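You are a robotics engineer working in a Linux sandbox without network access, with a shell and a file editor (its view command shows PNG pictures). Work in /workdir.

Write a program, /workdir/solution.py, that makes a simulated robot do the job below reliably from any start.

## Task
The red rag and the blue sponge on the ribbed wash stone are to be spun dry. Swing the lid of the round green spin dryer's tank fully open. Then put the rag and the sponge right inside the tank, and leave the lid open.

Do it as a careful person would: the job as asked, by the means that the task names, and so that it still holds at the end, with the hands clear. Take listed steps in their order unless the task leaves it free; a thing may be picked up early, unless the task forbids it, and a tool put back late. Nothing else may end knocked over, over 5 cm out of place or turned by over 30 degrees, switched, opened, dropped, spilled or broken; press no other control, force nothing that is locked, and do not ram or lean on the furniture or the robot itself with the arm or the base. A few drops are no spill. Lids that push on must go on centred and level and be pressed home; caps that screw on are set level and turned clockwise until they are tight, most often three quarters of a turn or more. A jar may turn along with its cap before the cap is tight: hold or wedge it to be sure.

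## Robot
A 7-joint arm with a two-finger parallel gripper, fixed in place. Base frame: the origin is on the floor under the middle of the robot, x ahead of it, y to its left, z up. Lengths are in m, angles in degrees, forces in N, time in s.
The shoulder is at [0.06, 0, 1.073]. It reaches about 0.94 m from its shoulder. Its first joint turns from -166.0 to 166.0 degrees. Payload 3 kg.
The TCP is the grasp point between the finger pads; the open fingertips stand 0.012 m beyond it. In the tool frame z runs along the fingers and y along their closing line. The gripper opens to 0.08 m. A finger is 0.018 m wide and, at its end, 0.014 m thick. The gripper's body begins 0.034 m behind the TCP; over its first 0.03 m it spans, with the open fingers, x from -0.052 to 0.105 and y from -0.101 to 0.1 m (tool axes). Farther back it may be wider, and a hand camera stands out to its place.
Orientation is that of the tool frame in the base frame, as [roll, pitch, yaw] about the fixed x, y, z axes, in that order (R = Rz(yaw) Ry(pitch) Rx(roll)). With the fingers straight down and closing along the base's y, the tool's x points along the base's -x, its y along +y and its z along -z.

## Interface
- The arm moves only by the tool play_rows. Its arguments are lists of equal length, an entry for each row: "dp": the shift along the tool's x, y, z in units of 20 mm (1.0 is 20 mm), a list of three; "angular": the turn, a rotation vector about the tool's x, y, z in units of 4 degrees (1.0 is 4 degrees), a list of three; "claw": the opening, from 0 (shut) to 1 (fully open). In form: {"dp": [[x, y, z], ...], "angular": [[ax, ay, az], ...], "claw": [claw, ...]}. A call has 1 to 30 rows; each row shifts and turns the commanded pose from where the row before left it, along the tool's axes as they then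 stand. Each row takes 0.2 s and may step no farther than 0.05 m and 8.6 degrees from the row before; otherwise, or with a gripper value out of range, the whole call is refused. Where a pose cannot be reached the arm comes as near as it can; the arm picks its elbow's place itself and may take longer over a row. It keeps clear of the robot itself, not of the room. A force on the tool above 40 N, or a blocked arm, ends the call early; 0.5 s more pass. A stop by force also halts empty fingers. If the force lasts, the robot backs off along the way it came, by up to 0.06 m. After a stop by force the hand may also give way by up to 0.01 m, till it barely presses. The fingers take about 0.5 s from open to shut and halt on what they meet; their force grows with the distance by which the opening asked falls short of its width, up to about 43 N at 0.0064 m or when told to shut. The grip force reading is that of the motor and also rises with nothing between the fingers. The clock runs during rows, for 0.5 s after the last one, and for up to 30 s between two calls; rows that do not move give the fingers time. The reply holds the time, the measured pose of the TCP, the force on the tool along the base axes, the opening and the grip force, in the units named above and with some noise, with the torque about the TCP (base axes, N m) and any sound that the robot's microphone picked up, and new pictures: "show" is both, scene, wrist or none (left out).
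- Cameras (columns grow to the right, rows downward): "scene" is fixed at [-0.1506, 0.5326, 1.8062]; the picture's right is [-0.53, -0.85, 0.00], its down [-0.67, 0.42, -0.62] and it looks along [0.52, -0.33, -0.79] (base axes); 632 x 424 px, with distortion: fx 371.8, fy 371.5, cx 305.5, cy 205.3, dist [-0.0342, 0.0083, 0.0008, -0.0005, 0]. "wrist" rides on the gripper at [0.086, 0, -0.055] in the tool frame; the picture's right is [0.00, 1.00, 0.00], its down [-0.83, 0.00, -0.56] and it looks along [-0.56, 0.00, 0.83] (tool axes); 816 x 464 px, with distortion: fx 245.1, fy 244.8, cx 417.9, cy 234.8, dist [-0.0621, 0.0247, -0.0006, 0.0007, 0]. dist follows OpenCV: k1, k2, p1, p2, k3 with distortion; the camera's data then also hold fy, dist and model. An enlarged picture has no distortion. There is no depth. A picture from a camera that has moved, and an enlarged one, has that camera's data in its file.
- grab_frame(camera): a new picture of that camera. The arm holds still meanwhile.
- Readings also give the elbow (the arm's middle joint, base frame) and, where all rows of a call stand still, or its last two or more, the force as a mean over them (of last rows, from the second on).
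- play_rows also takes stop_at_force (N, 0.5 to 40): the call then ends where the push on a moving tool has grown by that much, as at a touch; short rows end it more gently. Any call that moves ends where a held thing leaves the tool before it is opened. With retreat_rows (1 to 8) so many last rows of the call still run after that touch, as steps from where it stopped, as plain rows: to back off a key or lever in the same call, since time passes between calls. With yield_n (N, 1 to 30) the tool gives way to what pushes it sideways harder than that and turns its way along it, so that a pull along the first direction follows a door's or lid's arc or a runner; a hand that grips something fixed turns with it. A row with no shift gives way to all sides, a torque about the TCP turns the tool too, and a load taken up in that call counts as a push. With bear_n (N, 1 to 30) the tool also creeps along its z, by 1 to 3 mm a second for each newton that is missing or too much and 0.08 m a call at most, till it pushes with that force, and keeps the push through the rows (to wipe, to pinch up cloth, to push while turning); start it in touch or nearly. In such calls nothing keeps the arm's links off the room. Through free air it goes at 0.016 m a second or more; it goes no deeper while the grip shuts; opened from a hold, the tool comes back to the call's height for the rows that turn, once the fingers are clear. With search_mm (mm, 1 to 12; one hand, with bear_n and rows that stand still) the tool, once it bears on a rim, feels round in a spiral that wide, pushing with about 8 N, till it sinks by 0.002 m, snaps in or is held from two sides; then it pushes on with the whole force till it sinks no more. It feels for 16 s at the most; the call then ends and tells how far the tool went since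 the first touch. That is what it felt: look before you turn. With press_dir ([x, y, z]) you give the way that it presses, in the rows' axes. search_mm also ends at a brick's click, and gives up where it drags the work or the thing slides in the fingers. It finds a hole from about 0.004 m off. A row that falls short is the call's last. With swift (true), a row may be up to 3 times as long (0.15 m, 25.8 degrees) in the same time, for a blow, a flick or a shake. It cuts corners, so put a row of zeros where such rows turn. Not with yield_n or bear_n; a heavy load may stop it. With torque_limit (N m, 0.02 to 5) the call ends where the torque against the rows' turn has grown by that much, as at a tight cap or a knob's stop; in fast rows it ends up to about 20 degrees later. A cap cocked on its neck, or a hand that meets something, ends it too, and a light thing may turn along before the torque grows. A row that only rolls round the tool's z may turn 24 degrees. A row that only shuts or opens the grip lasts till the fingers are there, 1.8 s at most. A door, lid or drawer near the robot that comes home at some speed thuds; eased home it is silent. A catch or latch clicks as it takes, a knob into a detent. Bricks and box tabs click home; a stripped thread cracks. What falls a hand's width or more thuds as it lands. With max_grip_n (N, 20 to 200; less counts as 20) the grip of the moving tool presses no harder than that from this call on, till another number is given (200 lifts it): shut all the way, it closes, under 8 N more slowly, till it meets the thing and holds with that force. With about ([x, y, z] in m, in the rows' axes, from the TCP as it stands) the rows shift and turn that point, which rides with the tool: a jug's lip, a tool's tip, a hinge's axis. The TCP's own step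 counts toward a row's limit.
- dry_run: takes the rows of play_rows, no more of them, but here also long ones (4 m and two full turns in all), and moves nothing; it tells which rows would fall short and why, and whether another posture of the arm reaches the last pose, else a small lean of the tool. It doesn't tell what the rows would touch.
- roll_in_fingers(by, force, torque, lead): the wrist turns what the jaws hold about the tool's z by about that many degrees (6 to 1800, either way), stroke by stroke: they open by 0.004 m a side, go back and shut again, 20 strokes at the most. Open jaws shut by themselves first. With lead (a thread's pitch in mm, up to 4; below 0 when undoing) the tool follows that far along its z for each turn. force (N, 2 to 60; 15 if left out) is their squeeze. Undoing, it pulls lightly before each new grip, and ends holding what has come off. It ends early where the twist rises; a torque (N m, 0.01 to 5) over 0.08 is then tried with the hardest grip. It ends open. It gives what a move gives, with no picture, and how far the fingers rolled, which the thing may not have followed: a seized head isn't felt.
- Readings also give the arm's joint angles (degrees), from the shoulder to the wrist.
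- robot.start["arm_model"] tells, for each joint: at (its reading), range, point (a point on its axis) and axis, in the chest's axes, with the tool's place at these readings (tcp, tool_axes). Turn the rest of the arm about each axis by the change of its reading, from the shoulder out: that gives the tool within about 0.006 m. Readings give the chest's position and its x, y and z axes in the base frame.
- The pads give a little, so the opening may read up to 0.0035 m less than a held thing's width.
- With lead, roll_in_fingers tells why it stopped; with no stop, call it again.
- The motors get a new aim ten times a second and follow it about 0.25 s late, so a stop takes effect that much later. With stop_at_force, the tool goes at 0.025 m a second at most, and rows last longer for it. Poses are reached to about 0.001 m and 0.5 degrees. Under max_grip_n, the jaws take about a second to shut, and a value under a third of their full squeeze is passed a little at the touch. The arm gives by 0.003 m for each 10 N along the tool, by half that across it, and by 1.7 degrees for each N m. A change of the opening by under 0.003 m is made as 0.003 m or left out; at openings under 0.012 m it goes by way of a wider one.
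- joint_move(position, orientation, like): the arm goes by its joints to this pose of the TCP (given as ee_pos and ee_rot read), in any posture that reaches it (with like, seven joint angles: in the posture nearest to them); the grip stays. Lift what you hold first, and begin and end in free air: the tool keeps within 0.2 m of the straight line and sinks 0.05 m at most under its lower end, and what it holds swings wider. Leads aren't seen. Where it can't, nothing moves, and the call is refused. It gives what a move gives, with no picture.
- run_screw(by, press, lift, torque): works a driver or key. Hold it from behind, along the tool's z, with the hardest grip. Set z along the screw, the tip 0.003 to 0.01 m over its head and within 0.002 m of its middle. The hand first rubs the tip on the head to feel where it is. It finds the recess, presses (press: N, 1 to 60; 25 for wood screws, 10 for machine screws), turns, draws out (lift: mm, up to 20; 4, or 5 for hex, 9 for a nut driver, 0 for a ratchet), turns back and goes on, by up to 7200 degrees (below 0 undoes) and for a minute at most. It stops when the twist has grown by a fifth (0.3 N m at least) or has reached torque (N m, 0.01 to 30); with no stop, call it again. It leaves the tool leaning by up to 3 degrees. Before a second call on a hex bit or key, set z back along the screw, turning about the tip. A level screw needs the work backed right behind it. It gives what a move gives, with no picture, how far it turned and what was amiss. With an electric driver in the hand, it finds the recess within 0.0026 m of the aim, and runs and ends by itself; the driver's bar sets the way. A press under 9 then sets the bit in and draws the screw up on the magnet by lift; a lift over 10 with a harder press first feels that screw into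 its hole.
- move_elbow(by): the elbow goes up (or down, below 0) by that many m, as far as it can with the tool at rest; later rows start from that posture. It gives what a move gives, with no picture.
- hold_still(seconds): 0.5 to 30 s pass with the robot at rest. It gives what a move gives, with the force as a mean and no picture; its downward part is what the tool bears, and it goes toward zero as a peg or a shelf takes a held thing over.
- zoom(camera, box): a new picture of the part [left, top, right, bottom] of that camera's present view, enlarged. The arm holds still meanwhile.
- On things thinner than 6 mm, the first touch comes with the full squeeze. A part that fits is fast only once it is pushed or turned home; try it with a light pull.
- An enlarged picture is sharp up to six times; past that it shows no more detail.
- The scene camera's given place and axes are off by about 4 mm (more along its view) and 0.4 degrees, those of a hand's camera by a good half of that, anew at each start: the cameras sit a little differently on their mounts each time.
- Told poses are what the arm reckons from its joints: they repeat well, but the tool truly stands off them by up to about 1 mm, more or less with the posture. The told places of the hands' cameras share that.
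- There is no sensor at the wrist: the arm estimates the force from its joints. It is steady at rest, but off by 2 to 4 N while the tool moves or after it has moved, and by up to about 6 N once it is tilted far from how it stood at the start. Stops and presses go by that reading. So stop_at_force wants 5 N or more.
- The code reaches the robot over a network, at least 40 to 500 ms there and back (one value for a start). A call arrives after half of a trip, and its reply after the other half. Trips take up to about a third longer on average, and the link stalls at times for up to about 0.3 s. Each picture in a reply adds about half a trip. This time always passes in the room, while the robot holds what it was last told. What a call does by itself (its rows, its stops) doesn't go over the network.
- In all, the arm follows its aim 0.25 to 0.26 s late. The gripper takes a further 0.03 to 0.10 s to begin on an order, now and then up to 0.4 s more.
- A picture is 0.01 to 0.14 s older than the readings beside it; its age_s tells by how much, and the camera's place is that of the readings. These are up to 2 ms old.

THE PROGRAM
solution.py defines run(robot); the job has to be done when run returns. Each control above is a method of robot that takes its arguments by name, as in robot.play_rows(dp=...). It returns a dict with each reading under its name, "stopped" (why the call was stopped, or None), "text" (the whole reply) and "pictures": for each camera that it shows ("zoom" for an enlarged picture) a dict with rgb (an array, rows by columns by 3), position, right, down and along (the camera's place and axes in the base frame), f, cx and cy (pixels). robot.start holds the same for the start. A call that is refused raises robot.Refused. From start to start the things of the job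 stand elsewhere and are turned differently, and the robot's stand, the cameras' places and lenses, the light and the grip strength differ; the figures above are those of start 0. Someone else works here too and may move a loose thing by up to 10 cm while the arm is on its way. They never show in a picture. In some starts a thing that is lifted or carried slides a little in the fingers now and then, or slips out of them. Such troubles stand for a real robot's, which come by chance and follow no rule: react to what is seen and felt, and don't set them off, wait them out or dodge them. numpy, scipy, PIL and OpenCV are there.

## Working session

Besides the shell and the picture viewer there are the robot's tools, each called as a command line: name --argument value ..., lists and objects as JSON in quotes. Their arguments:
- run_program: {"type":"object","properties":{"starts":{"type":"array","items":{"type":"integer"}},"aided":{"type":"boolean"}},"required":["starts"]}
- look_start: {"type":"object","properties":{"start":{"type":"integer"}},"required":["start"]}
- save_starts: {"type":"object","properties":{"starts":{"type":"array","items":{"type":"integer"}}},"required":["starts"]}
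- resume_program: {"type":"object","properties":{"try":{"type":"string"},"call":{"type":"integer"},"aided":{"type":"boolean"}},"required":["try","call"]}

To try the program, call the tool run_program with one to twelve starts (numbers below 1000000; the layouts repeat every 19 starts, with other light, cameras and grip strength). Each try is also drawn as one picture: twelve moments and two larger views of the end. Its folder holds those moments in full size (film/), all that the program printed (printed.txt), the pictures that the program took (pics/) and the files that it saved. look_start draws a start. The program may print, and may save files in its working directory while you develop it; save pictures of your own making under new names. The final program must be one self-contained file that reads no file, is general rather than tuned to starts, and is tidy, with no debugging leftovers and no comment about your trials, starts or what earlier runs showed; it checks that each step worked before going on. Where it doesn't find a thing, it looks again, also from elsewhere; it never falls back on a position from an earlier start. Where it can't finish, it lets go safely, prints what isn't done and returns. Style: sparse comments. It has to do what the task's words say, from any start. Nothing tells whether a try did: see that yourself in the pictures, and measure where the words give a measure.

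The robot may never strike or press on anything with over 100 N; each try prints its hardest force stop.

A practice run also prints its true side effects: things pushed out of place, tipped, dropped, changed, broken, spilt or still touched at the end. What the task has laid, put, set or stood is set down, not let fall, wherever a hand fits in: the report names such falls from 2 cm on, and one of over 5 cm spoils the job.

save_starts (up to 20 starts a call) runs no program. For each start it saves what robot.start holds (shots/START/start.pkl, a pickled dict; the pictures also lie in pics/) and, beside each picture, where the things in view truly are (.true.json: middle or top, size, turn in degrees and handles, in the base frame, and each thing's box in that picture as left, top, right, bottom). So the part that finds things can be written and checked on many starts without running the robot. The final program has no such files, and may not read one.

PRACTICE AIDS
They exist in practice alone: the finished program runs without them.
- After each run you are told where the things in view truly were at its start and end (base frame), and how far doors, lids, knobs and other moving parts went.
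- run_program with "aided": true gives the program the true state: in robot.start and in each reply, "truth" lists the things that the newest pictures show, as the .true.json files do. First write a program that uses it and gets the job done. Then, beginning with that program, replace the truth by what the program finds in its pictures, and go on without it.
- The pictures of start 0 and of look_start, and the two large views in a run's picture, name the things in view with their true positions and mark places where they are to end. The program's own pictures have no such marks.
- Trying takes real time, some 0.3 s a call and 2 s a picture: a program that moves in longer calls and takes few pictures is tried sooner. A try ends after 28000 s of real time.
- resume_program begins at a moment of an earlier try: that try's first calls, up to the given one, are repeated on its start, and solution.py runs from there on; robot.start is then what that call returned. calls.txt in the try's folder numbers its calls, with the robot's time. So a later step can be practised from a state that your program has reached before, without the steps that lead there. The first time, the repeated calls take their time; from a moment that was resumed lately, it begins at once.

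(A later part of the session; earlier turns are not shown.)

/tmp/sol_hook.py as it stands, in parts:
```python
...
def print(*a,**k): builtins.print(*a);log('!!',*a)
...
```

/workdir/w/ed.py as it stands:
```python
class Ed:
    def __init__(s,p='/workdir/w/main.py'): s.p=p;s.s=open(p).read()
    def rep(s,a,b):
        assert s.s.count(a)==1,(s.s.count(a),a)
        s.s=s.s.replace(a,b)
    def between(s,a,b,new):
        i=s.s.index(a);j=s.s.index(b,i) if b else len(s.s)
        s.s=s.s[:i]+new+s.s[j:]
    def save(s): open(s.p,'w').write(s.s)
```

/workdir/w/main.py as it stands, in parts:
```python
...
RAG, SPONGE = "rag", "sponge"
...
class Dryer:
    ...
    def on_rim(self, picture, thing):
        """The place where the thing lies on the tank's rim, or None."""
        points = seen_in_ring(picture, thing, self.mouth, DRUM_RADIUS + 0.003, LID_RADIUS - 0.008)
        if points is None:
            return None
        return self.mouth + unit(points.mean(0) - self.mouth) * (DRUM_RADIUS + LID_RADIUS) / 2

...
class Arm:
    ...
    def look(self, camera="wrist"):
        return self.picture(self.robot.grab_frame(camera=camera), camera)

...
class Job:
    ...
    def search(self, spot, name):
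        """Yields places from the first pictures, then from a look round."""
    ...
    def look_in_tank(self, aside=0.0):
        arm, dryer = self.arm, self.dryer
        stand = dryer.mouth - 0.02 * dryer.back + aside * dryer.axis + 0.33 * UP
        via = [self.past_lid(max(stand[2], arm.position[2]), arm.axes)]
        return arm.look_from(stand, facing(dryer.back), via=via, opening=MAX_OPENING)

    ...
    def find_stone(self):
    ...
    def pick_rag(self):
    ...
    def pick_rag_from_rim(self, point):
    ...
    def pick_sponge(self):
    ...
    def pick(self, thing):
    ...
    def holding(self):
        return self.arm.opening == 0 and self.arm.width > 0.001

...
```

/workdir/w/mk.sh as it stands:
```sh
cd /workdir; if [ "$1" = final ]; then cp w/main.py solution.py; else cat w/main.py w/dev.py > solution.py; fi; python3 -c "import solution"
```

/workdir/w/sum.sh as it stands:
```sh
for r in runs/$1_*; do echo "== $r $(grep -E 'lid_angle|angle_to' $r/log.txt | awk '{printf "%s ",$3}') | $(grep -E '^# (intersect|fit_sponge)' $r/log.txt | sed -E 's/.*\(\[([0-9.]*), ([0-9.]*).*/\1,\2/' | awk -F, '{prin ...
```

```bash
cd /workdir && sh w/sum.sh 017; for r in runs/017_*; do echo $r $(grep -E "grip<pinch" $r/log.txt | sed -E 's/p\[.*\] F\[[^]]*\]//; s/q\[.*\]//; s/ +/ /g; s/grip<pinch//' | tr '\n' '|'); done; for r in runs/017_*; do echo $r; grep -E "set_down " $r/log.txt | grep -E "touch|grip" | sed -E 's/q\[[^]]*\]//; s/ +/ /g' | cut -c1-140; done
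```

```text
== runs/017_start200 54.0 88.5 91.1 95.0  | 308,590 251,388 308,596 250,390 251,389 248,387 
== runs/017_start201 53.0 88.4 91.8 95.0  | 340,548 283,348 340,555 282,349 283,350 280,351 
== runs/017_start202 54.0 88.4 91.9 93.0  | 303,587 246,385 304,593 246,387 247,386 243,389 
== runs/017_start203 53.0 88.7 91.8 93.0  | 269,552 212,350 269,559 211,352 212,351 208,353 
== runs/017_start204 55.0 88.6 91.5 92.0  | 267,554 211,352 267,560 210,354 212,353 208,356 
== runs/017_start205 55.0 88.4 91.5 91.0  | 270,552 213,350 270,559 212,352 214,351 210,353 
== runs/017_start206 54.0 88.5 91.4 92.0  | 235,588 179,387 235,595 177,388 178,388 177,388 
== runs/017_start207 54.0 88.6 91.5 94.0  | 269,552 212,350 269,558 211,352 212,351 209,353 
== runs/017_start208 53.0 88.3 91.9 93.0  | 267,551 212,350 268,558 212,353 213,352 207,353 
== runs/017_start209 56.0 88.5 90.4 90.0  | 266,559 208,358 266,565 208,359 209,358 213,358 
== runs/017_start210 55.0 88.4 91.3 92.0  | 266,554 209,352 266,561 208,354 209,353 211,355 
131.5 touch<pick_sponge p[0.212, 0.355, 0.821] r[-180, 0, 135] F[-0.7, -0.3, 3.6] w0.0799 g0.5 in row 17: the force on the tool passed its limit at 4
== runs/017_start211 54.0 88.5 91.4 93.0  | 306,520 249,318 306,527 248,320 248,320 246,317 
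runs/017_start200 74.8 w0.0640 g0.0 | 76.6 w0.0028 g23.6 |
runs/017_start201 75.8 w0.0635 g0.1 | 81.7 w0.0029 g15.6 | 83.2 w0.0159 g0.1 | 84.3 w0.0026 g35.2 |
runs/017_start202 70.6 w0.0639 g0.2 | 73.1 w0.0026 g31.8 |
runs/017_start203 71.0 w0.0640 g0.0 | 76.9 w0.0070 g11.4 | 78.2 w0.0160 g0.1 | 79.4 w0.0023 g36.2 |
runs/017_start204 77.5 w0.0638 g0.0 | 80.0 w0.0027 g27.8 |
runs/017_start205 71.7 w0.0640 g0.1 | 74.2 w0.0024 g43.4 |
runs/017_start206 68.1 w0.0638 g0.0 | 70.7 w0.0023 g45.0 |
runs/017_start207 83.4 w0.0640 g0.2 | 85.8 w0.0022 g41.9 |
runs/017_start208 73.1 w0.0640 g0.2 | 75.5 w0.0026 g22.8 |
runs/017_start209 76.7 w0.0639 g0.0 | 82.6 w0.0037 g4.6 | 84.3 w0.0155 g0.0 | 85.6 w0.0028 g31.7 |
runs/017_start210 73.8 w0.0640 g0.0 | 76.3 w0.0026 g28.5 |
runs/017_start211 84.6 w0.0639 g0.0 | 90.8 w0.0031 g10.6 | 92.8 w0.0160 g0.0 | 94.5 w0.0026 g37.9 |
runs/017_start200
 97.6 touch<set_down p[0.708, 0.118, 0.49] r[-180, -13, 157] F[-0.3, -0.7, 0.6] w0.0028 g24.3 
 99.5 grip<set_down p[0.708, 0.118, 0.491] r[-180, -13, 157] F[-0.8, -0.5, 0.2] w0.0794 g0.0 
151.8 touch<set_down p[0.708, 0.119, 0.492] r[180, -13, 158] F[1.1, 0.2, 3.6] w0.0238 g17.2 
153.7 grip<set_down p[0.708, 0.119, 0.492] r[180, -13, 158] F[0.9, -0.3, 2.0] w0.0798 g0.1 
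runs/017_start201
105.4 touch<set_down p[0.74, 0.092, 0.514] r[173, -8, -173] F[1.0, -1.6, 0.7] w0.0026 g34.9 
107.3 grip<set_down p[0.74, 0.092, 0.514] r[173, -8, -173] F[1.1, -1.6, 0.7] w0.0798 g0.0 
160.7 touch<set_down p[0.74, 0.092, 0.514] r[173, -8, -173] F[1.2, -1.1, 2.9] w0.0244 g16.9 
162.7 grip<set_down p[0.74, 0.092, 0.514] r[173, -8, -173] F[1.2, -1.1, 3.0] w0.0798 g0.0 
runs/017_start202
 93.8 touch<set_down p[0.705, 0.115, 0.49] r[-179, -13, 158] F[-0.4, -0.4, 0.5] w0.0026 g32.3 
 95.7 grip<set_down p[0.705, 0.115, 0.49] r[-179, -13, 158] F[-0.4, -0.4, 0.1] w0.0796 g0.1 
146.7 touch<set_down p[0.705, 0.115, 0.491] r[-180, -13, 158] F[-0.9, -0.4, 0.1] w0.0245 g16.9 
148.5 grip<set_down p[0.704, 0.116, 0.491] r[-180, -13, 158] F[-0.7, -0.2, -0.3] w0.0801 g0.0 
runs/017_start203
100.7 touch<set_down p[0.688, 0.093, 0.492] r[177, -13, 148] F[-0.2, 0.2, -0.9] w0.0023 g36.3 
102.5 grip<set_down p[0.688, 0.093, 0.492] r[177, -13, 148] F[-0.1, 0.2, -0.9] w0.0800 g0.1 
155.2 touch<set_down p[0.688, 0.092, 0.491] r[176, -12, 148] F[-1.3, -1.9, 0.0] w0.0243 g16.9 
157.1 grip<set_down p[0.688, 0.092, 0.491] r[176, -12, 148] F[-1.4, -1.6, -0.7] w0.0796 g0.0 
runs/017_start204
101.9 touch<set_down p[0.686, 0.098, 0.491] r[177, -12, 148] F[-0.8, 0.7, -0.3] w0.0025 g27.9 
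103.8 grip<set_down p[0.686, 0.097, 0.491] r[177, -12, 148] F[-0.8, 0.7, -0.5] w0.0798 g0.0 
156.6 touch<set_down p[0.686, 0.096, 0.49] r[177, -12, 148] F[-1.3, 0.8, 0.2] w0.0249 g14.8 
158.6 grip<set_down p[0.686, 0.096, 0.49] r[177, -12, 148] F[-1.2, 0.7, 0.0] w0.0800 g0.1 
runs/017_start205
 96.0 touch<set_down p[0.688, 0.094, 0.49] r[177, -13, 148] F[-0.7, 1.3, 0.5] w0.0024 g42.5 
 97.9 grip<set_down p[0.688, 0.094, 0.49] r[177, -13, 148] F[-0.6, 1.8, -0.3] w0.0801 g0.0 
152.9 touch<set_down p[0.689, 0.094, 0.492] r[177, -12, 147] F[0.6, 0.7, 1.3] w0.0240 g18.0 
154.8 grip<set_down p[0.689, 0.094, 0.492] r[177, -12, 147] F[0.6, 0.0, 1.0] w0.0796 g0.1 
runs/017_start206
 91.8 touch<set_down p[0.655, 0.127, 0.491] r[177, -12, 147] F[0.5, -2.0, 1.8] w0.0025 g45.1 
 93.6 grip<set_down p[0.655, 0.127, 0.491] r[177, -12, 148] F[1.1, -2.9, 1.0] w0.0798 g0.1 
145.3 touch<set_down p[0.655, 0.128, 0.492] r[176, -13, 147] F[1.0, -1.3, 0.8] w0.0246 g16.9 
147.0 grip<set_down p[0.655, 0.128, 0.492] r[176, -13, 147] F[1.0, -1.4, 0.3] w0.0800 g0.2 
runs/017_start207
108.8 touch<set_down p[0.691, 0.093, 0.492] r[176, -12, 148] F[-0.7, 0.7, 0.1] w0.0022 g42.1 
110.8 grip<set_down p[0.691, 0.093, 0.492] r[177, -12, 148] F[-0.9, 0.6, -0.6] w0.0800 g0.1 
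171.8 touch<set_down p[0.69, 0.093, 0.492] r[176, -13, 148] F[-0.6, 0.6, -0.3] w0.0244 g16.5 
173.9 grip<set_down p[0.689, 0.094, 0.491] r[176, -13, 148] F[-0.4, 0.1, -0.6] w0.0800 g0.2 
runs/017_start208
 97.3 touch<set_down p[0.686, 0.094, 0.49] r[176, -13, 148] F[-1.3, 0.3, 2.7] w0.0026 g22.9 
 99.2 grip<set_down p[0.686, 0.094, 0.49] r[176, -13, 148] F[-1.3, 0.4, 2.7] w0.0797 g0.1 
152.0 touch<set_down p[0.685, 0.093, 0.491] r[176, -12, 147] F[-0.3, 0.7, 1.6] w0.0246 g16.6 
153.7 grip<set_down p[0.685, 0.093, 0.49] r[177, -13, 147] F[-1.3, 0.8, 1.1] w0.0797 g0.1 
runs/017_start209
107.8 touch<set_down p[0.69, 0.099, 0.491] r[176, -12, 149] F[-0.2, -0.4, -0.9] w0.0028 g30.9 
109.8 grip<set_down p[0.691, 0.099, 0.491] r[176, -13, 149] F[-0.4, -0.2, -1.3] w0.0800 g0.0 
164.7 touch<set_down p[0.691, 0.1, 0.491] r[177, -12, 149] F[-0.4, -1.1, 1.0] w0.0232 g16.9 
166.6 grip<set_down p[0.691, 0.1, 0.491] r[177, -12, 149] F[-0.1, -1.1, 1.0] w0.0800 g0.0 
runs/017_start210
 98.5 touch<set_down p[0.687, 0.096, 0.492] r[176, -12, 148] F[0.7, 0.1, 0.5] w0.0026 g27.9 
100.5 grip<set_down p[0.687, 0.096, 0.492] r[176, -12, 148] F[0.2, 1.0, 0.7] w0.0799 g0.1 
154.2 touch<set_down p[0.688, 0.096, 0.491] r[176, -13, 148] F[0.1, 0.8, 1.3] w0.0251 g14.6 
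156.3 grip<set_down p[0.688, 0.096, 0.491] r[176, -13, 148] F[0.1, 0.8, 1.0] w0.0799 g0.0 
runs/017_start211
117.7 touch<set_down p[0.712, 0.05, 0.492] r[180, -13, 151] F[-0.7, -0.7, 0.7] w0.0026 g37.6 
119.8 grip<set_down p[0.712, 0.05, 0.492] r[180, -13, 151] F[-1.0, -0.7, 0.6] w0.0796 g0.0 
181.4 touch<set_down p[0.713, 0.05, 0.491] r[179, -13, 150] F[1.6, -1.5, 0.8] w0.0241 g17.2 
183.8 grip<set_down p[0.713, 0.05, 0.492] r[179, -13, 150] F[1.6, -1.6, 0.2] w0.0797 g0.0 
```

View /workdir/runs/017_start201/film.png

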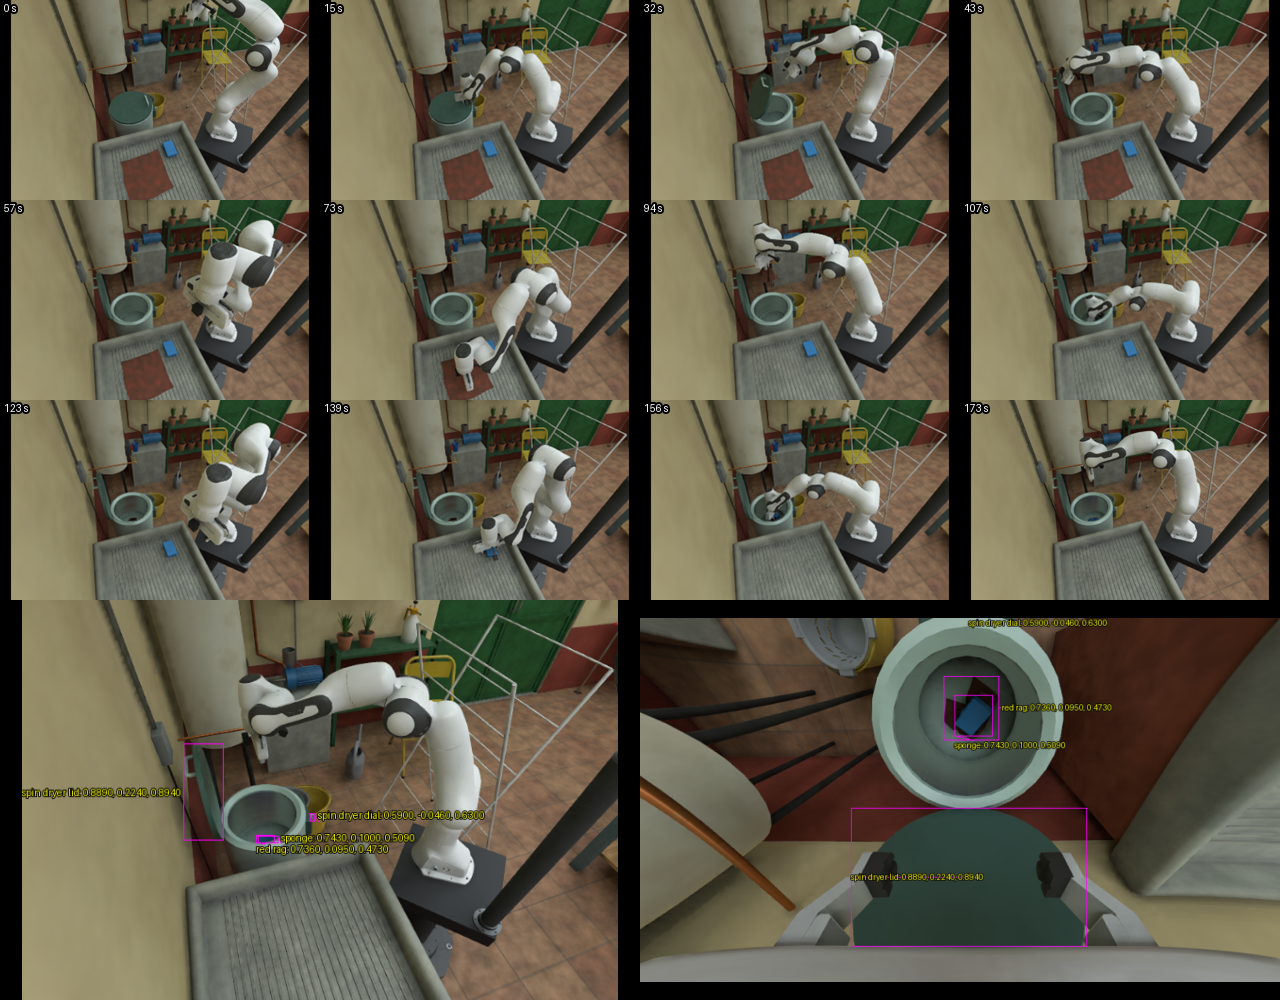

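```bash
cd /workdir/w && python3 - <<'E'
from ed import Ed
e=Ed()
e.between('    def pick(self, thing):','    def holding(self):','''    def pick(self, thing):
        if self.stone is None:
            self.find_stone()
        draped = self.dryer.on_rim(self.look_in_tank(), RAG) if thing == RAG and RAG in self.astray else None
        if draped is not None:
            self.pick_rag_from_rim(draped)
        elif thing == RAG:
            self.pick_rag()
        else:
            self.pick_sponge()
        self.source = self.arm.position, self.arm.axes

''')
e.save()
E
python3 -m pyflakes main.py 2>&1 | head; python3 - <<'E'
import re,ast
s=open('/workdir/w/main.py').read()
t=ast.parse(s)
names=[n.name for n in ast.walk(t) if isinstance(n,(ast.FunctionDef,ast.ClassDef))]+[x.id for n in t.body if isinstance(n,ast.Assign) for x in ast.walk(n.targets[0]) if isinstance(x,ast.Name)]
print('used once:',[n for n in names if len(re.findall(r'\b'+n+r'\b',s))<2])
attrs=set(re.findall(r'self\.(\w+)',s)); print('attr once:',[a for a in attrs if len(re.findall(r'\.'+a+r'\b',s))<2 and 'def '+a not in s])
print('max line',max(map(len,s.split('\n'))))
print([l.strip() for l in s.split('\n') if '#' in l])
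print([l.strip() for l in s.split('\n') if re.search(r'open\(|truth|print\(|pickle|json',l)])
E
sed -n 348,372p main.py; sed -n 895,1000p main.py
```

```text
python3.13: No module named pyflakes
used once: ['run']
attr once: []
max line 117
['# Sizes of the things. The two heights over the floor only aim the first look.', "# The outline of the gripper's body and of its camera, in the tool frame.", '# ---------------------------------------------------------------- seeing', '# ---------------------------------------------------------------- moving', '# ---------------------------------------------------------------- the job', '# Unknowns: the joints in tens of degrees, the clearance and the missing depth in cm.']
['def stands_open(self, picture):', 'print("Looking again:", trouble)', 'print("Looking again:", trouble)', 'print("That did not work:", trouble)', 'if not self.dryer.stands_open(self.look_in_tank()):', 'print("Not done: " + "; ".join(undone) if undone else "Done.")']


def spot_washing(picture):
    """A rough place between the sponge and the rag, which lie on a grey top, or None."""
    grid = Grid((0, 0, STONE_HEIGHT), REACH, 0.005)
    colour, seen = picture.sample(grid.points)
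    seen &= np.linalg.norm(grid.points[..., :2], axis=2) < REACH
    grey = is_grey(colour)

    def places(thing, least, most):
        for patch in grid.patches(grid.clean(seen & has_colour(thing, colour), 0.01), least):
            around = grid.grow(patch, 0.04) & ~grid.grow(patch, 0.015) & seen
            if grid.area(patch) < most and around.any() and grey[around].mean() > 0.65:
                yield grid.points[patch].mean(0)

    sponge = next(places(SPONGE, 0.002, 0.016), None)
    if sponge is None:
        return None
    rags = sorted(places(RAG, 0.008, 1.5 * RAG_SIDE ** 2), key=lambda rag: np.linalg.norm(rag - sponge))
    return (sponge + 2 * rags[0]) / 3 if rags and np.linalg.norm(rags[0] - sponge) < 0.4 else sponge


class Stone:
    """The wash stone, seen from above: its height, its colour and the room inside its rim."""

    def plan_placing(self):
        """The deepest pose in the drum that keeps the hand and the wrist clear of its wall and rim."""
        arm, dryer = self.arm, self.dryer
        lowest = dryer.floor[2] + 0.028
        seed, _ = arm.inverse(at_height(dryer.floor, lowest), facing(arm.outward(dryer.floor), -8))

        # Unknowns: the joints in tens of degrees, the clearance and the missing depth in cm.
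        def margins(x):
            position, axes, _, _ = arm.forward(x[:7] * 10)
            return np.r_[dryer.clearance(arm.hull(x[:7] * 10)) * 100 - x[7],
                         (lowest - position[2]) * 100 + x[8],
                         (-axes[2, 2] - np.cos(np.radians(13))) * 100]

        bounds = (arm.limits + (2, -2)) / 10
        bounds[2], bounds[3, 0], bounds[6] = (-0.01, 0.01), 3.8, (seed[6] / 10 - 2.5, seed[6] / 10 + 2.5)
        best = minimize(lambda x: 1.5 * x[8] - x[7], np.r_[seed / 10, 1.5, 5], method="SLSQP",
                        bounds=[*bounds, (1.5, 5), (0, 20)], constraints={"type": "ineq", "fun": margins}).x
        if margins(best).min() < -0.3:
            raise Trouble("the hand does not fit into the tank")
        position, axes, _, _ = arm.forward(best[:7] * 10)
        return at_height(position, max(position[2], lowest)), axes

    def set_down(self, position, axes):
        arm = self.arm
        arm.touch(position, axes, step=0.004)
        arm.grip(MAX_OPENING, rows=4)
        arm.move(arm.position + 0.08 * UP, axes, step=0.015)
        self.rise()

    def rise(self):
        """Lifts the hand straight up, clear of the tank or the stone."""
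        arm = self.arm
        if arm.position[2] < DRYER_HEIGHT + 0.25:
            arm.follow([(at_height(arm.position, DRYER_HEIGHT + 0.28), arm.axes)], step=0.03)

    def stow(self, thing):
        arm = self.arm
        if self.placing is None:
            self.placing = self.plan_placing()
        if not self.holding():
            if thing in self.astray and self.in_tank(thing):
                return
            self.pick(thing)
        bottom, axes = self.placing
        height = self.stone.height + RIM_RISE + (RAG_SIDE if thing == RAG else 0.09)
        self.carry(thing, [(at_height(arm.position, height), arm.axes)], step=0.02)
        self.astray.add(thing)
        self.carry(thing, [self.past_lid(height, axes), (at_height(bottom, height), axes)])
        arm.straighten()
        self.carry(thing, [(bottom + 0.075 * UP, axes)], step=0.025)
        self.set_down(bottom, axes)
        if not self.in_tank(thing):
            raise Trouble(f"the {thing} is not seen in the tank")

    def put_back(self):
        """Sets what the hand still holds down where it was taken."""
        position, axes = self.source
        height = self.stone.height + RIM_RISE + RAG_SIDE
        via = [(at_height(self.arm.position, height), self.arm.axes), (at_height(position, height), axes)]
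        self.arm.move(position + 0.06 * UP, axes, via=via)
        self.set_down(position, axes)

    def attempt(self, step, *arguments):
        try:
            step(*arguments)
            return True
        except (Trouble, self.arm.robot.Refused) as trouble:
            print("That did not work:", trouble)
        self.rise()
        self.arm.straighten()
        return False

    def check_lid(self):
        if not self.dryer.stands_open(self.look_in_tank()):
            self.open_lid()

    def work(self):
        """Does the job and returns what is left undone."""
        if not any(self.attempt(self.open_lid) for _ in range(5)):
            return ["the lid is not fully open", "the rag and the sponge are not in the tank"]
        left = [RAG, SPONGE]
        for _ in range(14):
            if self.attempt(self.stow, left[0]):
                left.pop(0)
            elif not self.holding():
                left.reverse()
            if not left:
                break
        if self.holding():
            self.attempt(self.put_back)
        undone = [f"the {thing} is not in the tank" for thing in left]
        if not any(self.attempt(self.check_lid) for _ in range(2)):
            undone.append("the lid is not seen to be fully open")
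        return undone


def run(robot):
    undone = Job(robot).work()
    print("Not done: " + "; ".join(undone) if undone else "Done.")
```

```bash
cd /workdir && cat runs/01[0-7]_*/log.txt | grep -E "push_lid<|slide_sponge" | grep -oE " w[0-9.-]+" | sort | uniq -c | head; cat runs/01[0-7]_*/log.txt | grep -E "carry<" | grep -oE " w0.00[0-9]+" | sort | uniq -c | head -12
```

```text
    176  w0.0000
      2  w0.0004
     10  w0.0007
     10  w0.0000
     12  w0.0022
      5  w0.0023
      8  w0.0024
     21  w0.0025
     43  w0.0026
      8  w0.0027
     21  w0.0028
     12  w0.0029
      8  w0.0032
      4  w0.0036
      4  w0.0038
```

```bash
cd /workdir && grep -E " w0.000[47]" runs/01[0-7]_*/log.txt | sed -E 's/q\[[^]]*\]//; s/p\[.*\] F/F/; s/ +/ /g' | cut -c1-150
```

```text
runs/012_start1/log.txt:170.8 slide_sponge<pick_sponge F[0.3, -0.6, -0.4] w0.0007 g0.1 
runs/012_start1/log.txt:174.1 touch<slide_sponge F[-1.1, -0.5, 4.5] w0.0007 g0.1 in row 13: the force on the tool changed by as much as
runs/012_start1/log.txt:175.6 touch<slide_sponge F[0.2, -1.8, 6.9] w0.0007 g0.0 in row 4: the force on the tool changed by as much as 
runs/012_start1/log.txt:177.2 touch<slide_sponge F[-1.5, -1.6, 10.3] w0.0007 g0.1 in row 4: the force on the tool changed by as much as 
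runs/012_start1/log.txt:178.7 touch<slide_sponge F[-0.6, -0.3, 9.7] w0.0004 g0.0 in row 4: the force on the tool changed by as much as 
runs/012_start1/log.txt:180.1 touch<slide_sponge F[1.8, -1.5, 9.4] w0.0004 g0.1 in row 4: the force on the tool changed by as much as 
runs/012_start1/log.txt:182.6 slide_sponge<pick_sponge F[-0.3, -0.9, -1.2] w0.0007 g0.0 
runs/012_start1/log.txt:183.9 slide_sponge<pick_sponge F[1.7, -2.0, -0.2] w0.0007 g0.1 
runs/012_start1/log.txt:185.2 rise F[-2.5, -0.6, -0.8] w0.0007 g0.0 
runs/013_start1/log.txt:178.6 slide_sponge<pick_sponge F[0.7, -0.4, -0.8] w0.0007 g0.0 
runs/013_start1/log.txt:182.5 touch<slide_sponge F[0.8, -1.0, 1.6] w0.0007 g0.2 
runs/013_start1/log.txt:184.6 slide_sponge<pick_sponge F[0.9, -2.6, 0.7] w0.0007 g0.2 
runs/013_start1/log.txt:185.9 slide_sponge<pick_sponge F[0.8, -2.0, -0.4] w0.0007 g0.1 
runs/013_start1/log.txt:187.2 rise F[1.4, -0.9, -1.2] w0.0007 g0.0 
runs/013_start1/log.txt:189.6 straighten<<module> F[1.6, -0.8, 1.6] w0.0007 g0.0 
```

```bash
cd /workdir/w && python3 - <<'E'
from ed import Ed
e=Ed()
e.rep('''    def pick(self, thing):
        if self.stone is None:''','''    def pick(self, thing):
        self.source = None
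        if self.stone is None:''')
e.rep("return self.arm.opening == 0 and self.arm.width > 0.001","return self.source is not None and self.arm.opening == 0 and self.arm.width > 0.001")
e.rep("# Sizes of the things. The two heights over the floor only aim the first look.","# Sizes of the things. The two heights over the floor are rough; the job measures them.")
e.save()
E
cd .. && sh w/mk.sh final && rm -f log.txt && cmp solution.py w/main.py && python3 -c "import ast;ast.parse(open('solution.py').read())" && tail -4 solution.py && cp solution.py w/final_candidate.py
```

```text
def run(robot):
    undone = Job(robot).work()
    print("Not done: " + "; ".join(undone) if undone else "Done.")
```

run_program --starts '[300,301,302,303,304,305,306,307,308,309,310,311]'

```text
start 300: the program ran to its end; ended at 187 s after 80 calls; force stops 0; side effects: none; picture: runs/018_start300/film.png
truly, at the start (base frame, m): spin dryer lid middle [0.684, 0.09, 0.713], turned to -0.0 degrees (shut 0.0, open 92.0); sponge middle [0.212, 0.353, 0.825]; red rag middle [0.269, 0.554, 0.81], its own corners [[0.282, 0.379, 0.809], [0.439, 0.559, 0.811], [0.258, 0.72, 0.81], [0.101, 0.54, 0.812]], 100% lying open
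truly, at the end (base frame, m): spin dryer lid middle [0.818, 0.224, 0.894], turned to 92.0 degrees (shut 0.0, open 92.0); sponge middle [0.697, 0.1, 0.497]; spin dryer drum top [0.686, 0.092, 0.462], turned -45.0 degrees; red rag middle [0.685, 0.097, 0.471], its own corners [[0.67, 0.146, 0.461], [0.738, 0.041, 0.465], [0.697, 0.096, 0.461], [0.68, 0.101, 0.461]], 26% lying open
truly, parts that move: spin dryer lid turns from 0 (shut) to 92 (open) degrees: -0 at the start, -0 to 92 on the way, 92 at the end; water heater gas valve turns from 0 (shut) to 90 (open) degrees: -0 at the start, -0 to -0 on the way, -0 at the end; spin dryer dial turns from 0 (shut) to 90 (open) degrees: -0 at the start, -0 to -0 on the way, -0 at the end
Done.

start 301: the program ran to its end; ended at 190 s after 78 calls; force stops 0; side effects: none; picture: runs/018_start301/film.png
truly, at the start (base frame, m): spin dryer lid middle [0.649, 0.126, 0.713], turned to -0.0 degrees (shut 0.0, open 92.0); sponge middle [0.177, 0.389, 0.825]; red rag middle [0.233, 0.589, 0.81], its own corners [[0.246, 0.415, 0.809], [0.403, 0.595, 0.811], [0.223, 0.755, 0.81], [0.066, 0.576, 0.812]], 100% lying open
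truly, at the end (base frame, m): spin dryer lid middle [0.783, 0.259, 0.894], turned to 92.0 degrees (shut 0.0, open 92.0); sponge middle [0.651, 0.131, 0.484]; spin dryer drum top [0.651, 0.127, 0.462], turned -45.0 degrees; red rag middle [0.619, 0.093, 0.472], its own corners [[0.524, 0.065, 0.461], [0.653, 0.035, 0.462], [0.643, 0.094, 0.461], [0.59, 0.144, 0.464]], 28% lying open; water heater gas valve middle [0.83, -0.248, 0.9], turned to -0.0 degrees (shut 0.0, open 90.0); spin dryer dial middle [0.484, -0.011, 0.63], turned to -0.0 degrees (shut 0.0, open 90.0)
truly, parts that move: spin dryer lid turns from 0 (shut) to 92 (open) degrees: -0 at the start, -0 to 92 on the way, 92 at the end; water heater gas valve turns from 0 (shut) to 90 (open) degrees: -0 at the start, -0 to -0 on the way, -0 at the end; spin dryer dial turns from 0 (shut) to 90 (open) degrees: -0 at the start, -0 to -0 on the way, -0 at the end
Done.

start 302: the program ran to its end; ended at 162 s after 78 calls; force stops 0; side effects: none; picture: runs/018_start302/film.png
truly, at the start (base frame, m): spin dryer lid middle [0.684, 0.09, 0.713], turned to -0.0 degrees (shut 0.0, open 92.0); sponge middle [0.212, 0.353, 0.825]; red rag middle [0.269, 0.554, 0.81], its own corners [[0.282, 0.379, 0.809], [0.439, 0.559, 0.811], [0.258, 0.72, 0.81], [0.101, 0.54, 0.812]], 100% lying open
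truly, at the end (base frame, m): spin dryer lid middle [0.818, 0.224, 0.894], turned to 92.0 degrees (shut 0.0, open 92.0); sponge middle [0.687, 0.092, 0.494]; spin dryer drum top [0.686, 0.092, 0.462], turned -45.0 degrees; red rag middle [0.691, 0.098, 0.47], its own corners [[0.65, 0.151, 0.466], [0.73, 0.048, 0.461], [0.712, 0.055, 0.464], [0.661, 0.106, 0.464]], 26% lying open
truly, parts that move: spin dryer lid turns from 0 (shut) to 92 (open) degrees: -0 at the start, -0 to 92 on the way, 92 at the end; water heater gas valve turns from 0 (shut) to 90 (open) degrees: -0 at the start, -0 to -0 on the way, -0 at the end; spin dryer dial turns from 0 (shut) to 90 (open) degrees: -0 at the start, -0 to -0 on the way, -0 at the end
Done.

start 303: the program ran to its end; ended at 185 s after 78 calls; force stops 0; side effects: none; picture: runs/018_start303/film.png
truly, at the start (base frame, m): spin dryer lid middle [0.684, 0.09, 0.713], turned to -0.0 degrees (shut 0.0, open 92.0); sponge middle [0.212, 0.353, 0.825]; red rag middle [0.269, 0.554, 0.81], its own corners [[0.282, 0.379, 0.809], [0.439, 0.559, 0.811], [0.258, 0.72, 0.81], [0.101, 0.54, 0.812]], 100% lying open
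truly, at the end (base frame, m): spin dryer lid middle [0.818, 0.224, 0.894], turned to 92.0 degrees (shut 0.0, open 92.0); sponge middle [0.693, 0.102, 0.492]; red rag middle [0.68, 0.087, 0.469], its own corners [[0.655, 0.136, 0.461], [0.696, -0.021, 0.464], [0.7, 0.045, 0.461], [0.656, 0.129, 0.461]], 29% lying open; water heater gas valve middle [0.866, -0.284, 0.9], turned to -0.0 degrees (shut 0.0, open 90.0)
truly, parts that move: spin dryer lid turns from 0 (shut) to 92 (open) degrees: -0 at the start, -0 to 92 on the way, 92 at the end; water heater gas valve turns from 0 (shut) to 90 (open) degrees: -0 at the start, -0 to -0 on the way, -0 at the end; spin dryer dial turns from 0 (shut) to 90 (open) degrees: -0 at the start, -0 to -0 on the way, -0 at the end
Done.

start 304: the program ran to its end; ended at 180 s after 79 calls; force stops 0; side effects: none; picture: runs/018_start304/film.png
truly, at the start (base frame, m): spin dryer lid middle [0.684, 0.09, 0.713], turned to -0.0 degrees (shut 0.0, open 92.0); sponge middle [0.212, 0.353, 0.825]; red rag middle [0.269, 0.554, 0.81], its own corners [[0.282, 0.379, 0.809], [0.439, 0.559, 0.811], [0.258, 0.72, 0.81], [0.101, 0.54, 0.812]], 100% lying open
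truly, at the end (base frame, m): spin dryer lid middle [0.818, 0.224, 0.894], turned to 92.0 degrees (shut 0.0, open 92.0); sponge middle [0.69, 0.09, 0.496]; spin dryer drum top [0.686, 0.092, 0.462], turned -45.0 degrees; red rag middle [0.689, 0.102, 0.471], its own corners [[0.622, 0.084, 0.464], [0.718, 0.014, 0.465], [0.726, 0.103, 0.461], [0.664, 0.132, 0.464]], 28% lying open
truly, parts that move: spin dryer lid turns from 0 (shut) to 92 (open) degrees: -0 at the start, -0 to 92 on the way, 92 at the end; water heater gas valve turns from 0 (shut) to 90 (open) degrees: -0 at the start, -0 to -0 on the way, -0 at the end; spin dryer dial turns from 0 (shut) to 90 (open) degrees: -0 at the start, -0 to -0 on the way, -0 at the end
Done.

start 305: the program ran to its end; ended at 158 s after 78 calls; force stops 0; side effects: none; picture: runs/018_start305/film.png
truly, at the start (base frame, m): spin dryer lid middle [0.684, 0.09, 0.713], turned to -0.0 degrees (shut 0.0, open 92.0); sponge middle [0.212, 0.353, 0.825]; red rag middle [0.268, 0.554, 0.81], its own corners [[0.282, 0.38, 0.809], [0.438, 0.559, 0.811], [0.258, 0.72, 0.81], [0.101, 0.54, 0.812]], 100% lying open
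truly, at the end (base frame, m): spin dryer lid middle [0.818, 0.224, 0.894], turned to 92.0 degrees (shut 0.0, open 92.0); sponge middle [0.691, 0.097, 0.495]; spin dryer drum top [0.686, 0.092, 0.462], turned -45.0 degrees; red rag middle [0.676, 0.094, 0.471], its own corners [[0.573, 0.077, 0.461], [0.717, 0.028, 0.461], [0.702, 0.099, 0.461], [0.63, 0.14, 0.469]], 31% lying open
truly, parts that move: spin dryer lid turns from 0 (shut) to 92 (open) degrees: -0 at the start, -0 to 92 on the way, 92 at the end; water heater gas valve turns from 0 (shut) to 90 (open) degrees: -0 at the start, -0 to -0 on the way, -0 at the end; spin dryer dial turns from 0 (shut) to 90 (open) degrees: -0 at the start, -0 to -0 on the way, -0 at the end
Done.

start 306: the program ran to its end; ended at 182 s after 78 calls; force stops 0; side effects: none; picture: runs/018_start306/film.png
truly, at the start (base frame, m): spin dryer lid middle [0.72, 0.055, 0.713], turned to -0.0 degrees (shut 0.0, open 92.0); sponge middle [0.247, 0.318, 0.825]; red rag middle [0.304, 0.519, 0.81], its own corners [[0.317, 0.344, 0.809], [0.474, 0.524, 0.811], [0.294, 0.684, 0.81], [0.137, 0.505, 0.812]], 100% lying open
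truly, at the end (base frame, m): spin dryer lid middle [0.853, 0.189, 0.894], turned to 92.0 degrees (shut 0.0, open 92.0); sponge middle [0.712, 0.06, 0.486]; spin dryer drum top [0.721, 0.056, 0.462], turned -45.0 degrees; red rag middle [0.694, 0.012, 0.47], its own corners [[0.613, 0.069, 0.462], [0.762, 0.0, 0.461], [0.71, 0.011, 0.461], [0.646, 0.061, 0.461]], 26% lying open
truly, parts that move: spin dryer lid turns from 0 (shut) to 92 (open) degrees: -0 at the start, -0 to 92 on the way, 92 at the end; water heater gas valve turns from 0 (shut) to 90 (open) degrees: -0 at the start, -0 to -0 on the way, -0 at the end; spin dryer dial turns from 0 (shut) to 90 (open) degrees: -0 at the start, -0 to -0 on the way, -0 at the end
Done.

start 307: the program ran to its end; ended at 167 s after 76 calls; force stops 0; side effects: none; picture: runs/018_start307/film.png
truly, at the start (base frame, m): spin dryer lid middle [0.72, 0.126, 0.713], turned to -0.0 degrees (shut 0.0, open 92.0); sponge middle [0.247, 0.389, 0.825]; red rag middle [0.304, 0.589, 0.81], its own corners [[0.317, 0.415, 0.809], [0.474, 0.595, 0.811], [0.293, 0.755, 0.81], [0.137, 0.576, 0.812]], 100% lying open
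truly, at the end (base frame, m): spin dryer lid middle [0.853, 0.259, 0.894], turned to 92.0 degrees (shut 0.0, open 92.0); sponge middle [0.708, 0.121, 0.491]; spin dryer drum top [0.721, 0.127, 0.462], turned -45.0 degrees; red rag middle [0.695, 0.114, 0.468], its own corners [[0.601, 0.056, 0.461], [0.726, 0.033, 0.464], [0.716, 0.125, 0.461], [0.66, 0.151, 0.461]], 31% lying open
truly, parts that move: spin dryer lid turns from 0 (shut) to 92 (open) degrees: -0 at the start, -0 to 92 on the way, 92 at the end; water heater gas valve turns from 0 (shut) to 90 (open) degrees: -0 at the start, -0 to -0 on the way, -0 at the end; spin dryer dial turns from 0 (shut) to 90 (open) degrees: -0 at the start, -0 to -0 on the way, -0 at the end
Done.

start 308: the program ran to its end; ended at 161 s after 76 calls; force stops 1, the hardest at 40 N; side effects: none; picture: runs/018_start308/film.png
truly, at the start (base frame, m): spin dryer lid middle [0.649, 0.126, 0.713], turned to -0.0 degrees (shut 0.0, open 92.0); sponge middle [0.177, 0.389, 0.825]; red rag middle [0.233, 0.589, 0.81], its own corners [[0.246, 0.415, 0.809], [0.403, 0.595, 0.811], [0.223, 0.755, 0.81], [0.066, 0.576, 0.812]], 100% lying open
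truly, at the end (base frame, m): spin dryer lid middle [0.783, 0.259, 0.894], turned to 92.0 degrees (shut 0.0, open 92.0); sponge middle [0.655, 0.134, 0.49]; spin dryer drum top [0.651, 0.127, 0.462], turned -45.0 degrees; red rag middle [0.632, 0.117, 0.471], its own corners [[0.577, 0.129, 0.461], [0.662, 0.041, 0.464], [0.658, 0.123, 0.461], [0.603, 0.156, 0.465]], 27% lying open
truly, parts that move: spin dryer lid turns from 0 (shut) to 92 (open) degrees: -0 at the start, -0 to 92 on the way, 92 at the end; water heater gas valve turns from 0 (shut) to 90 (open) degrees: -0 at the start, -0 to -0 on the way, -0 at the end; spin dryer dial turns from 0 (shut) to 90 (open) degrees: -0 at the start, -0 to -0 on the way, -0 at the end
Done.

start 309: the program ran to its end; ended at 183 s after 77 calls; force stops 0; side effects: none; picture: runs/018_start309/film.png
truly, at the start (base frame, m): spin dryer lid middle [0.684, 0.09, 0.713], turned to -0.0 degrees (shut 0.0, open 92.0); sponge middle [0.212, 0.353, 0.825]; red rag middle [0.269, 0.554, 0.81], its own corners [[0.282, 0.379, 0.809], [0.439, 0.559, 0.811], [0.258, 0.72, 0.81], [0.101, 0.54, 0.812]], 100% lying open
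truly, at the end (base frame, m): spin dryer lid middle [0.818, 0.224, 0.894], turned to 92.0 degrees (shut 0.0, open 92.0); sponge middle [0.69, 0.096, 0.497]; spin dryer drum top [0.686, 0.092, 0.462], turned -45.0 degrees; red rag middle [0.679, 0.103, 0.471], its own corners [[0.568, 0.093, 0.461], [0.712, 0.035, 0.461], [0.693, 0.105, 0.461], [0.637, 0.159, 0.466]], 31% lying open; water heater gas valve middle [0.866, -0.284, 0.9], turned to -0.0 degrees (shut 0.0, open 90.0); spin dryer dial middle [0.52, -0.046, 0.63], turned to -0.0 degrees (shut 0.0, open 90.0)
truly, parts that move: spin dryer lid turns from 0 (shut) to 92 (open) degrees: -0 at the start, -0 to 92 on the way, 92 at the end; water heater gas valve turns from 0 (shut) to 90 (open) degrees: -0 at the start, -0 to -0 on the way, -0 at the end; spin dryer dial turns from 0 (shut) to 90 (open) degrees: -0 at the start, -0 to -0 on the way, -0 at the end
Done.

start 310: the program ran to its end; ended at 174 s after 77 calls; force stops 0; side effects: none; picture: runs/018_start310/film.png
truly, at the start (base frame, m): spin dryer lid middle [0.684, 0.09, 0.713], turned to -0.0 degrees (shut 0.0, open 92.0); sponge middle [0.212, 0.353, 0.825]; red rag middle [0.268, 0.554, 0.81], its own corners [[0.282, 0.38, 0.809], [0.438, 0.559, 0.811], [0.258, 0.72, 0.81], [0.101, 0.54, 0.812]], 100% lying open
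truly, at the end (base frame, m): spin dryer lid middle [0.818, 0.224, 0.894], turned to 92.0 degrees (shut 0.0, open 92.0); sponge middle [0.692, 0.097, 0.491]; spin dryer drum top [0.686, 0.092, 0.462], turned -45.0 degrees; red rag middle [0.671, 0.083, 0.471], its own corners [[0.624, 0.135, 0.466], [0.699, 0.001, 0.464], [0.692, 0.077, 0.462], [0.649, 0.115, 0.462]], 26% lying open; water heater gas valve middle [0.866, -0.284, 0.9], turned to -0.0 degrees (shut 0.0, open 90.0)
truly, parts that move: spin dryer lid turns from 0 (shut) to 92 (open) degrees: -0 at the start, -0 to 92 on the way, 92 at the end; water heater gas valve turns from 0 (shut) to 90 (open) degrees: -0 at the start, -0 to -0 on the way, -0 at the end; spin dryer dial turns from 0 (shut) to 90 (open) degrees: -0 at the start, -0 to -0 on the way, -0 at the end
Done.

start 311: the program ran to its end; ended at 167 s after 80 calls; force stops 0; side effects: none; picture: runs/018_start311/film.png
truly, at the start (base frame, m): spin dryer lid middle [0.684, 0.09, 0.713], turned to -0.0 degrees (shut 0.0, open 92.0); sponge middle [0.212, 0.353, 0.825]; red rag middle [0.269, 0.554, 0.81], its own corners [[0.282, 0.379, 0.809], [0.439, 0.559, 0.811], [0.258, 0.72, 0.81], [0.101, 0.54, 0.812]], 100% lying open
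truly, at the end (base frame, m): spin dryer lid middle [0.818, 0.224, 0.894], turned to 92.0 degrees (shut 0.0, open 92.0); sponge middle [0.705, 0.107, 0.493]; spin dryer drum top [0.686, 0.092, 0.462], turned -45.0 degrees; red rag middle [0.681, 0.079, 0.471], its own corners [[0.651, 0.074, 0.467], [0.726, 0.046, 0.461], [0.737, 0.049, 0.461], [0.642, 0.107, 0.461]], 24% lying open; water heater gas valve middle [0.866, -0.284, 0.9], turned to -0.0 degrees (shut 0.0, open 90.0)
truly, parts that move: spin dryer lid turns from 0 (shut) to 92 (open) degrees: -0 at the start, -0 to 92 on the way, 92 at the end; water heater gas valve turns from 0 (shut) to 90 (open) degrees: -0 at the start, -0 to -0 on the way, -0 at the end; spin dryer dial turns from 0 (shut) to 90 (open) degrees: -0 at the start, -0 to -0 on the way, -0 at the end
Done.
```

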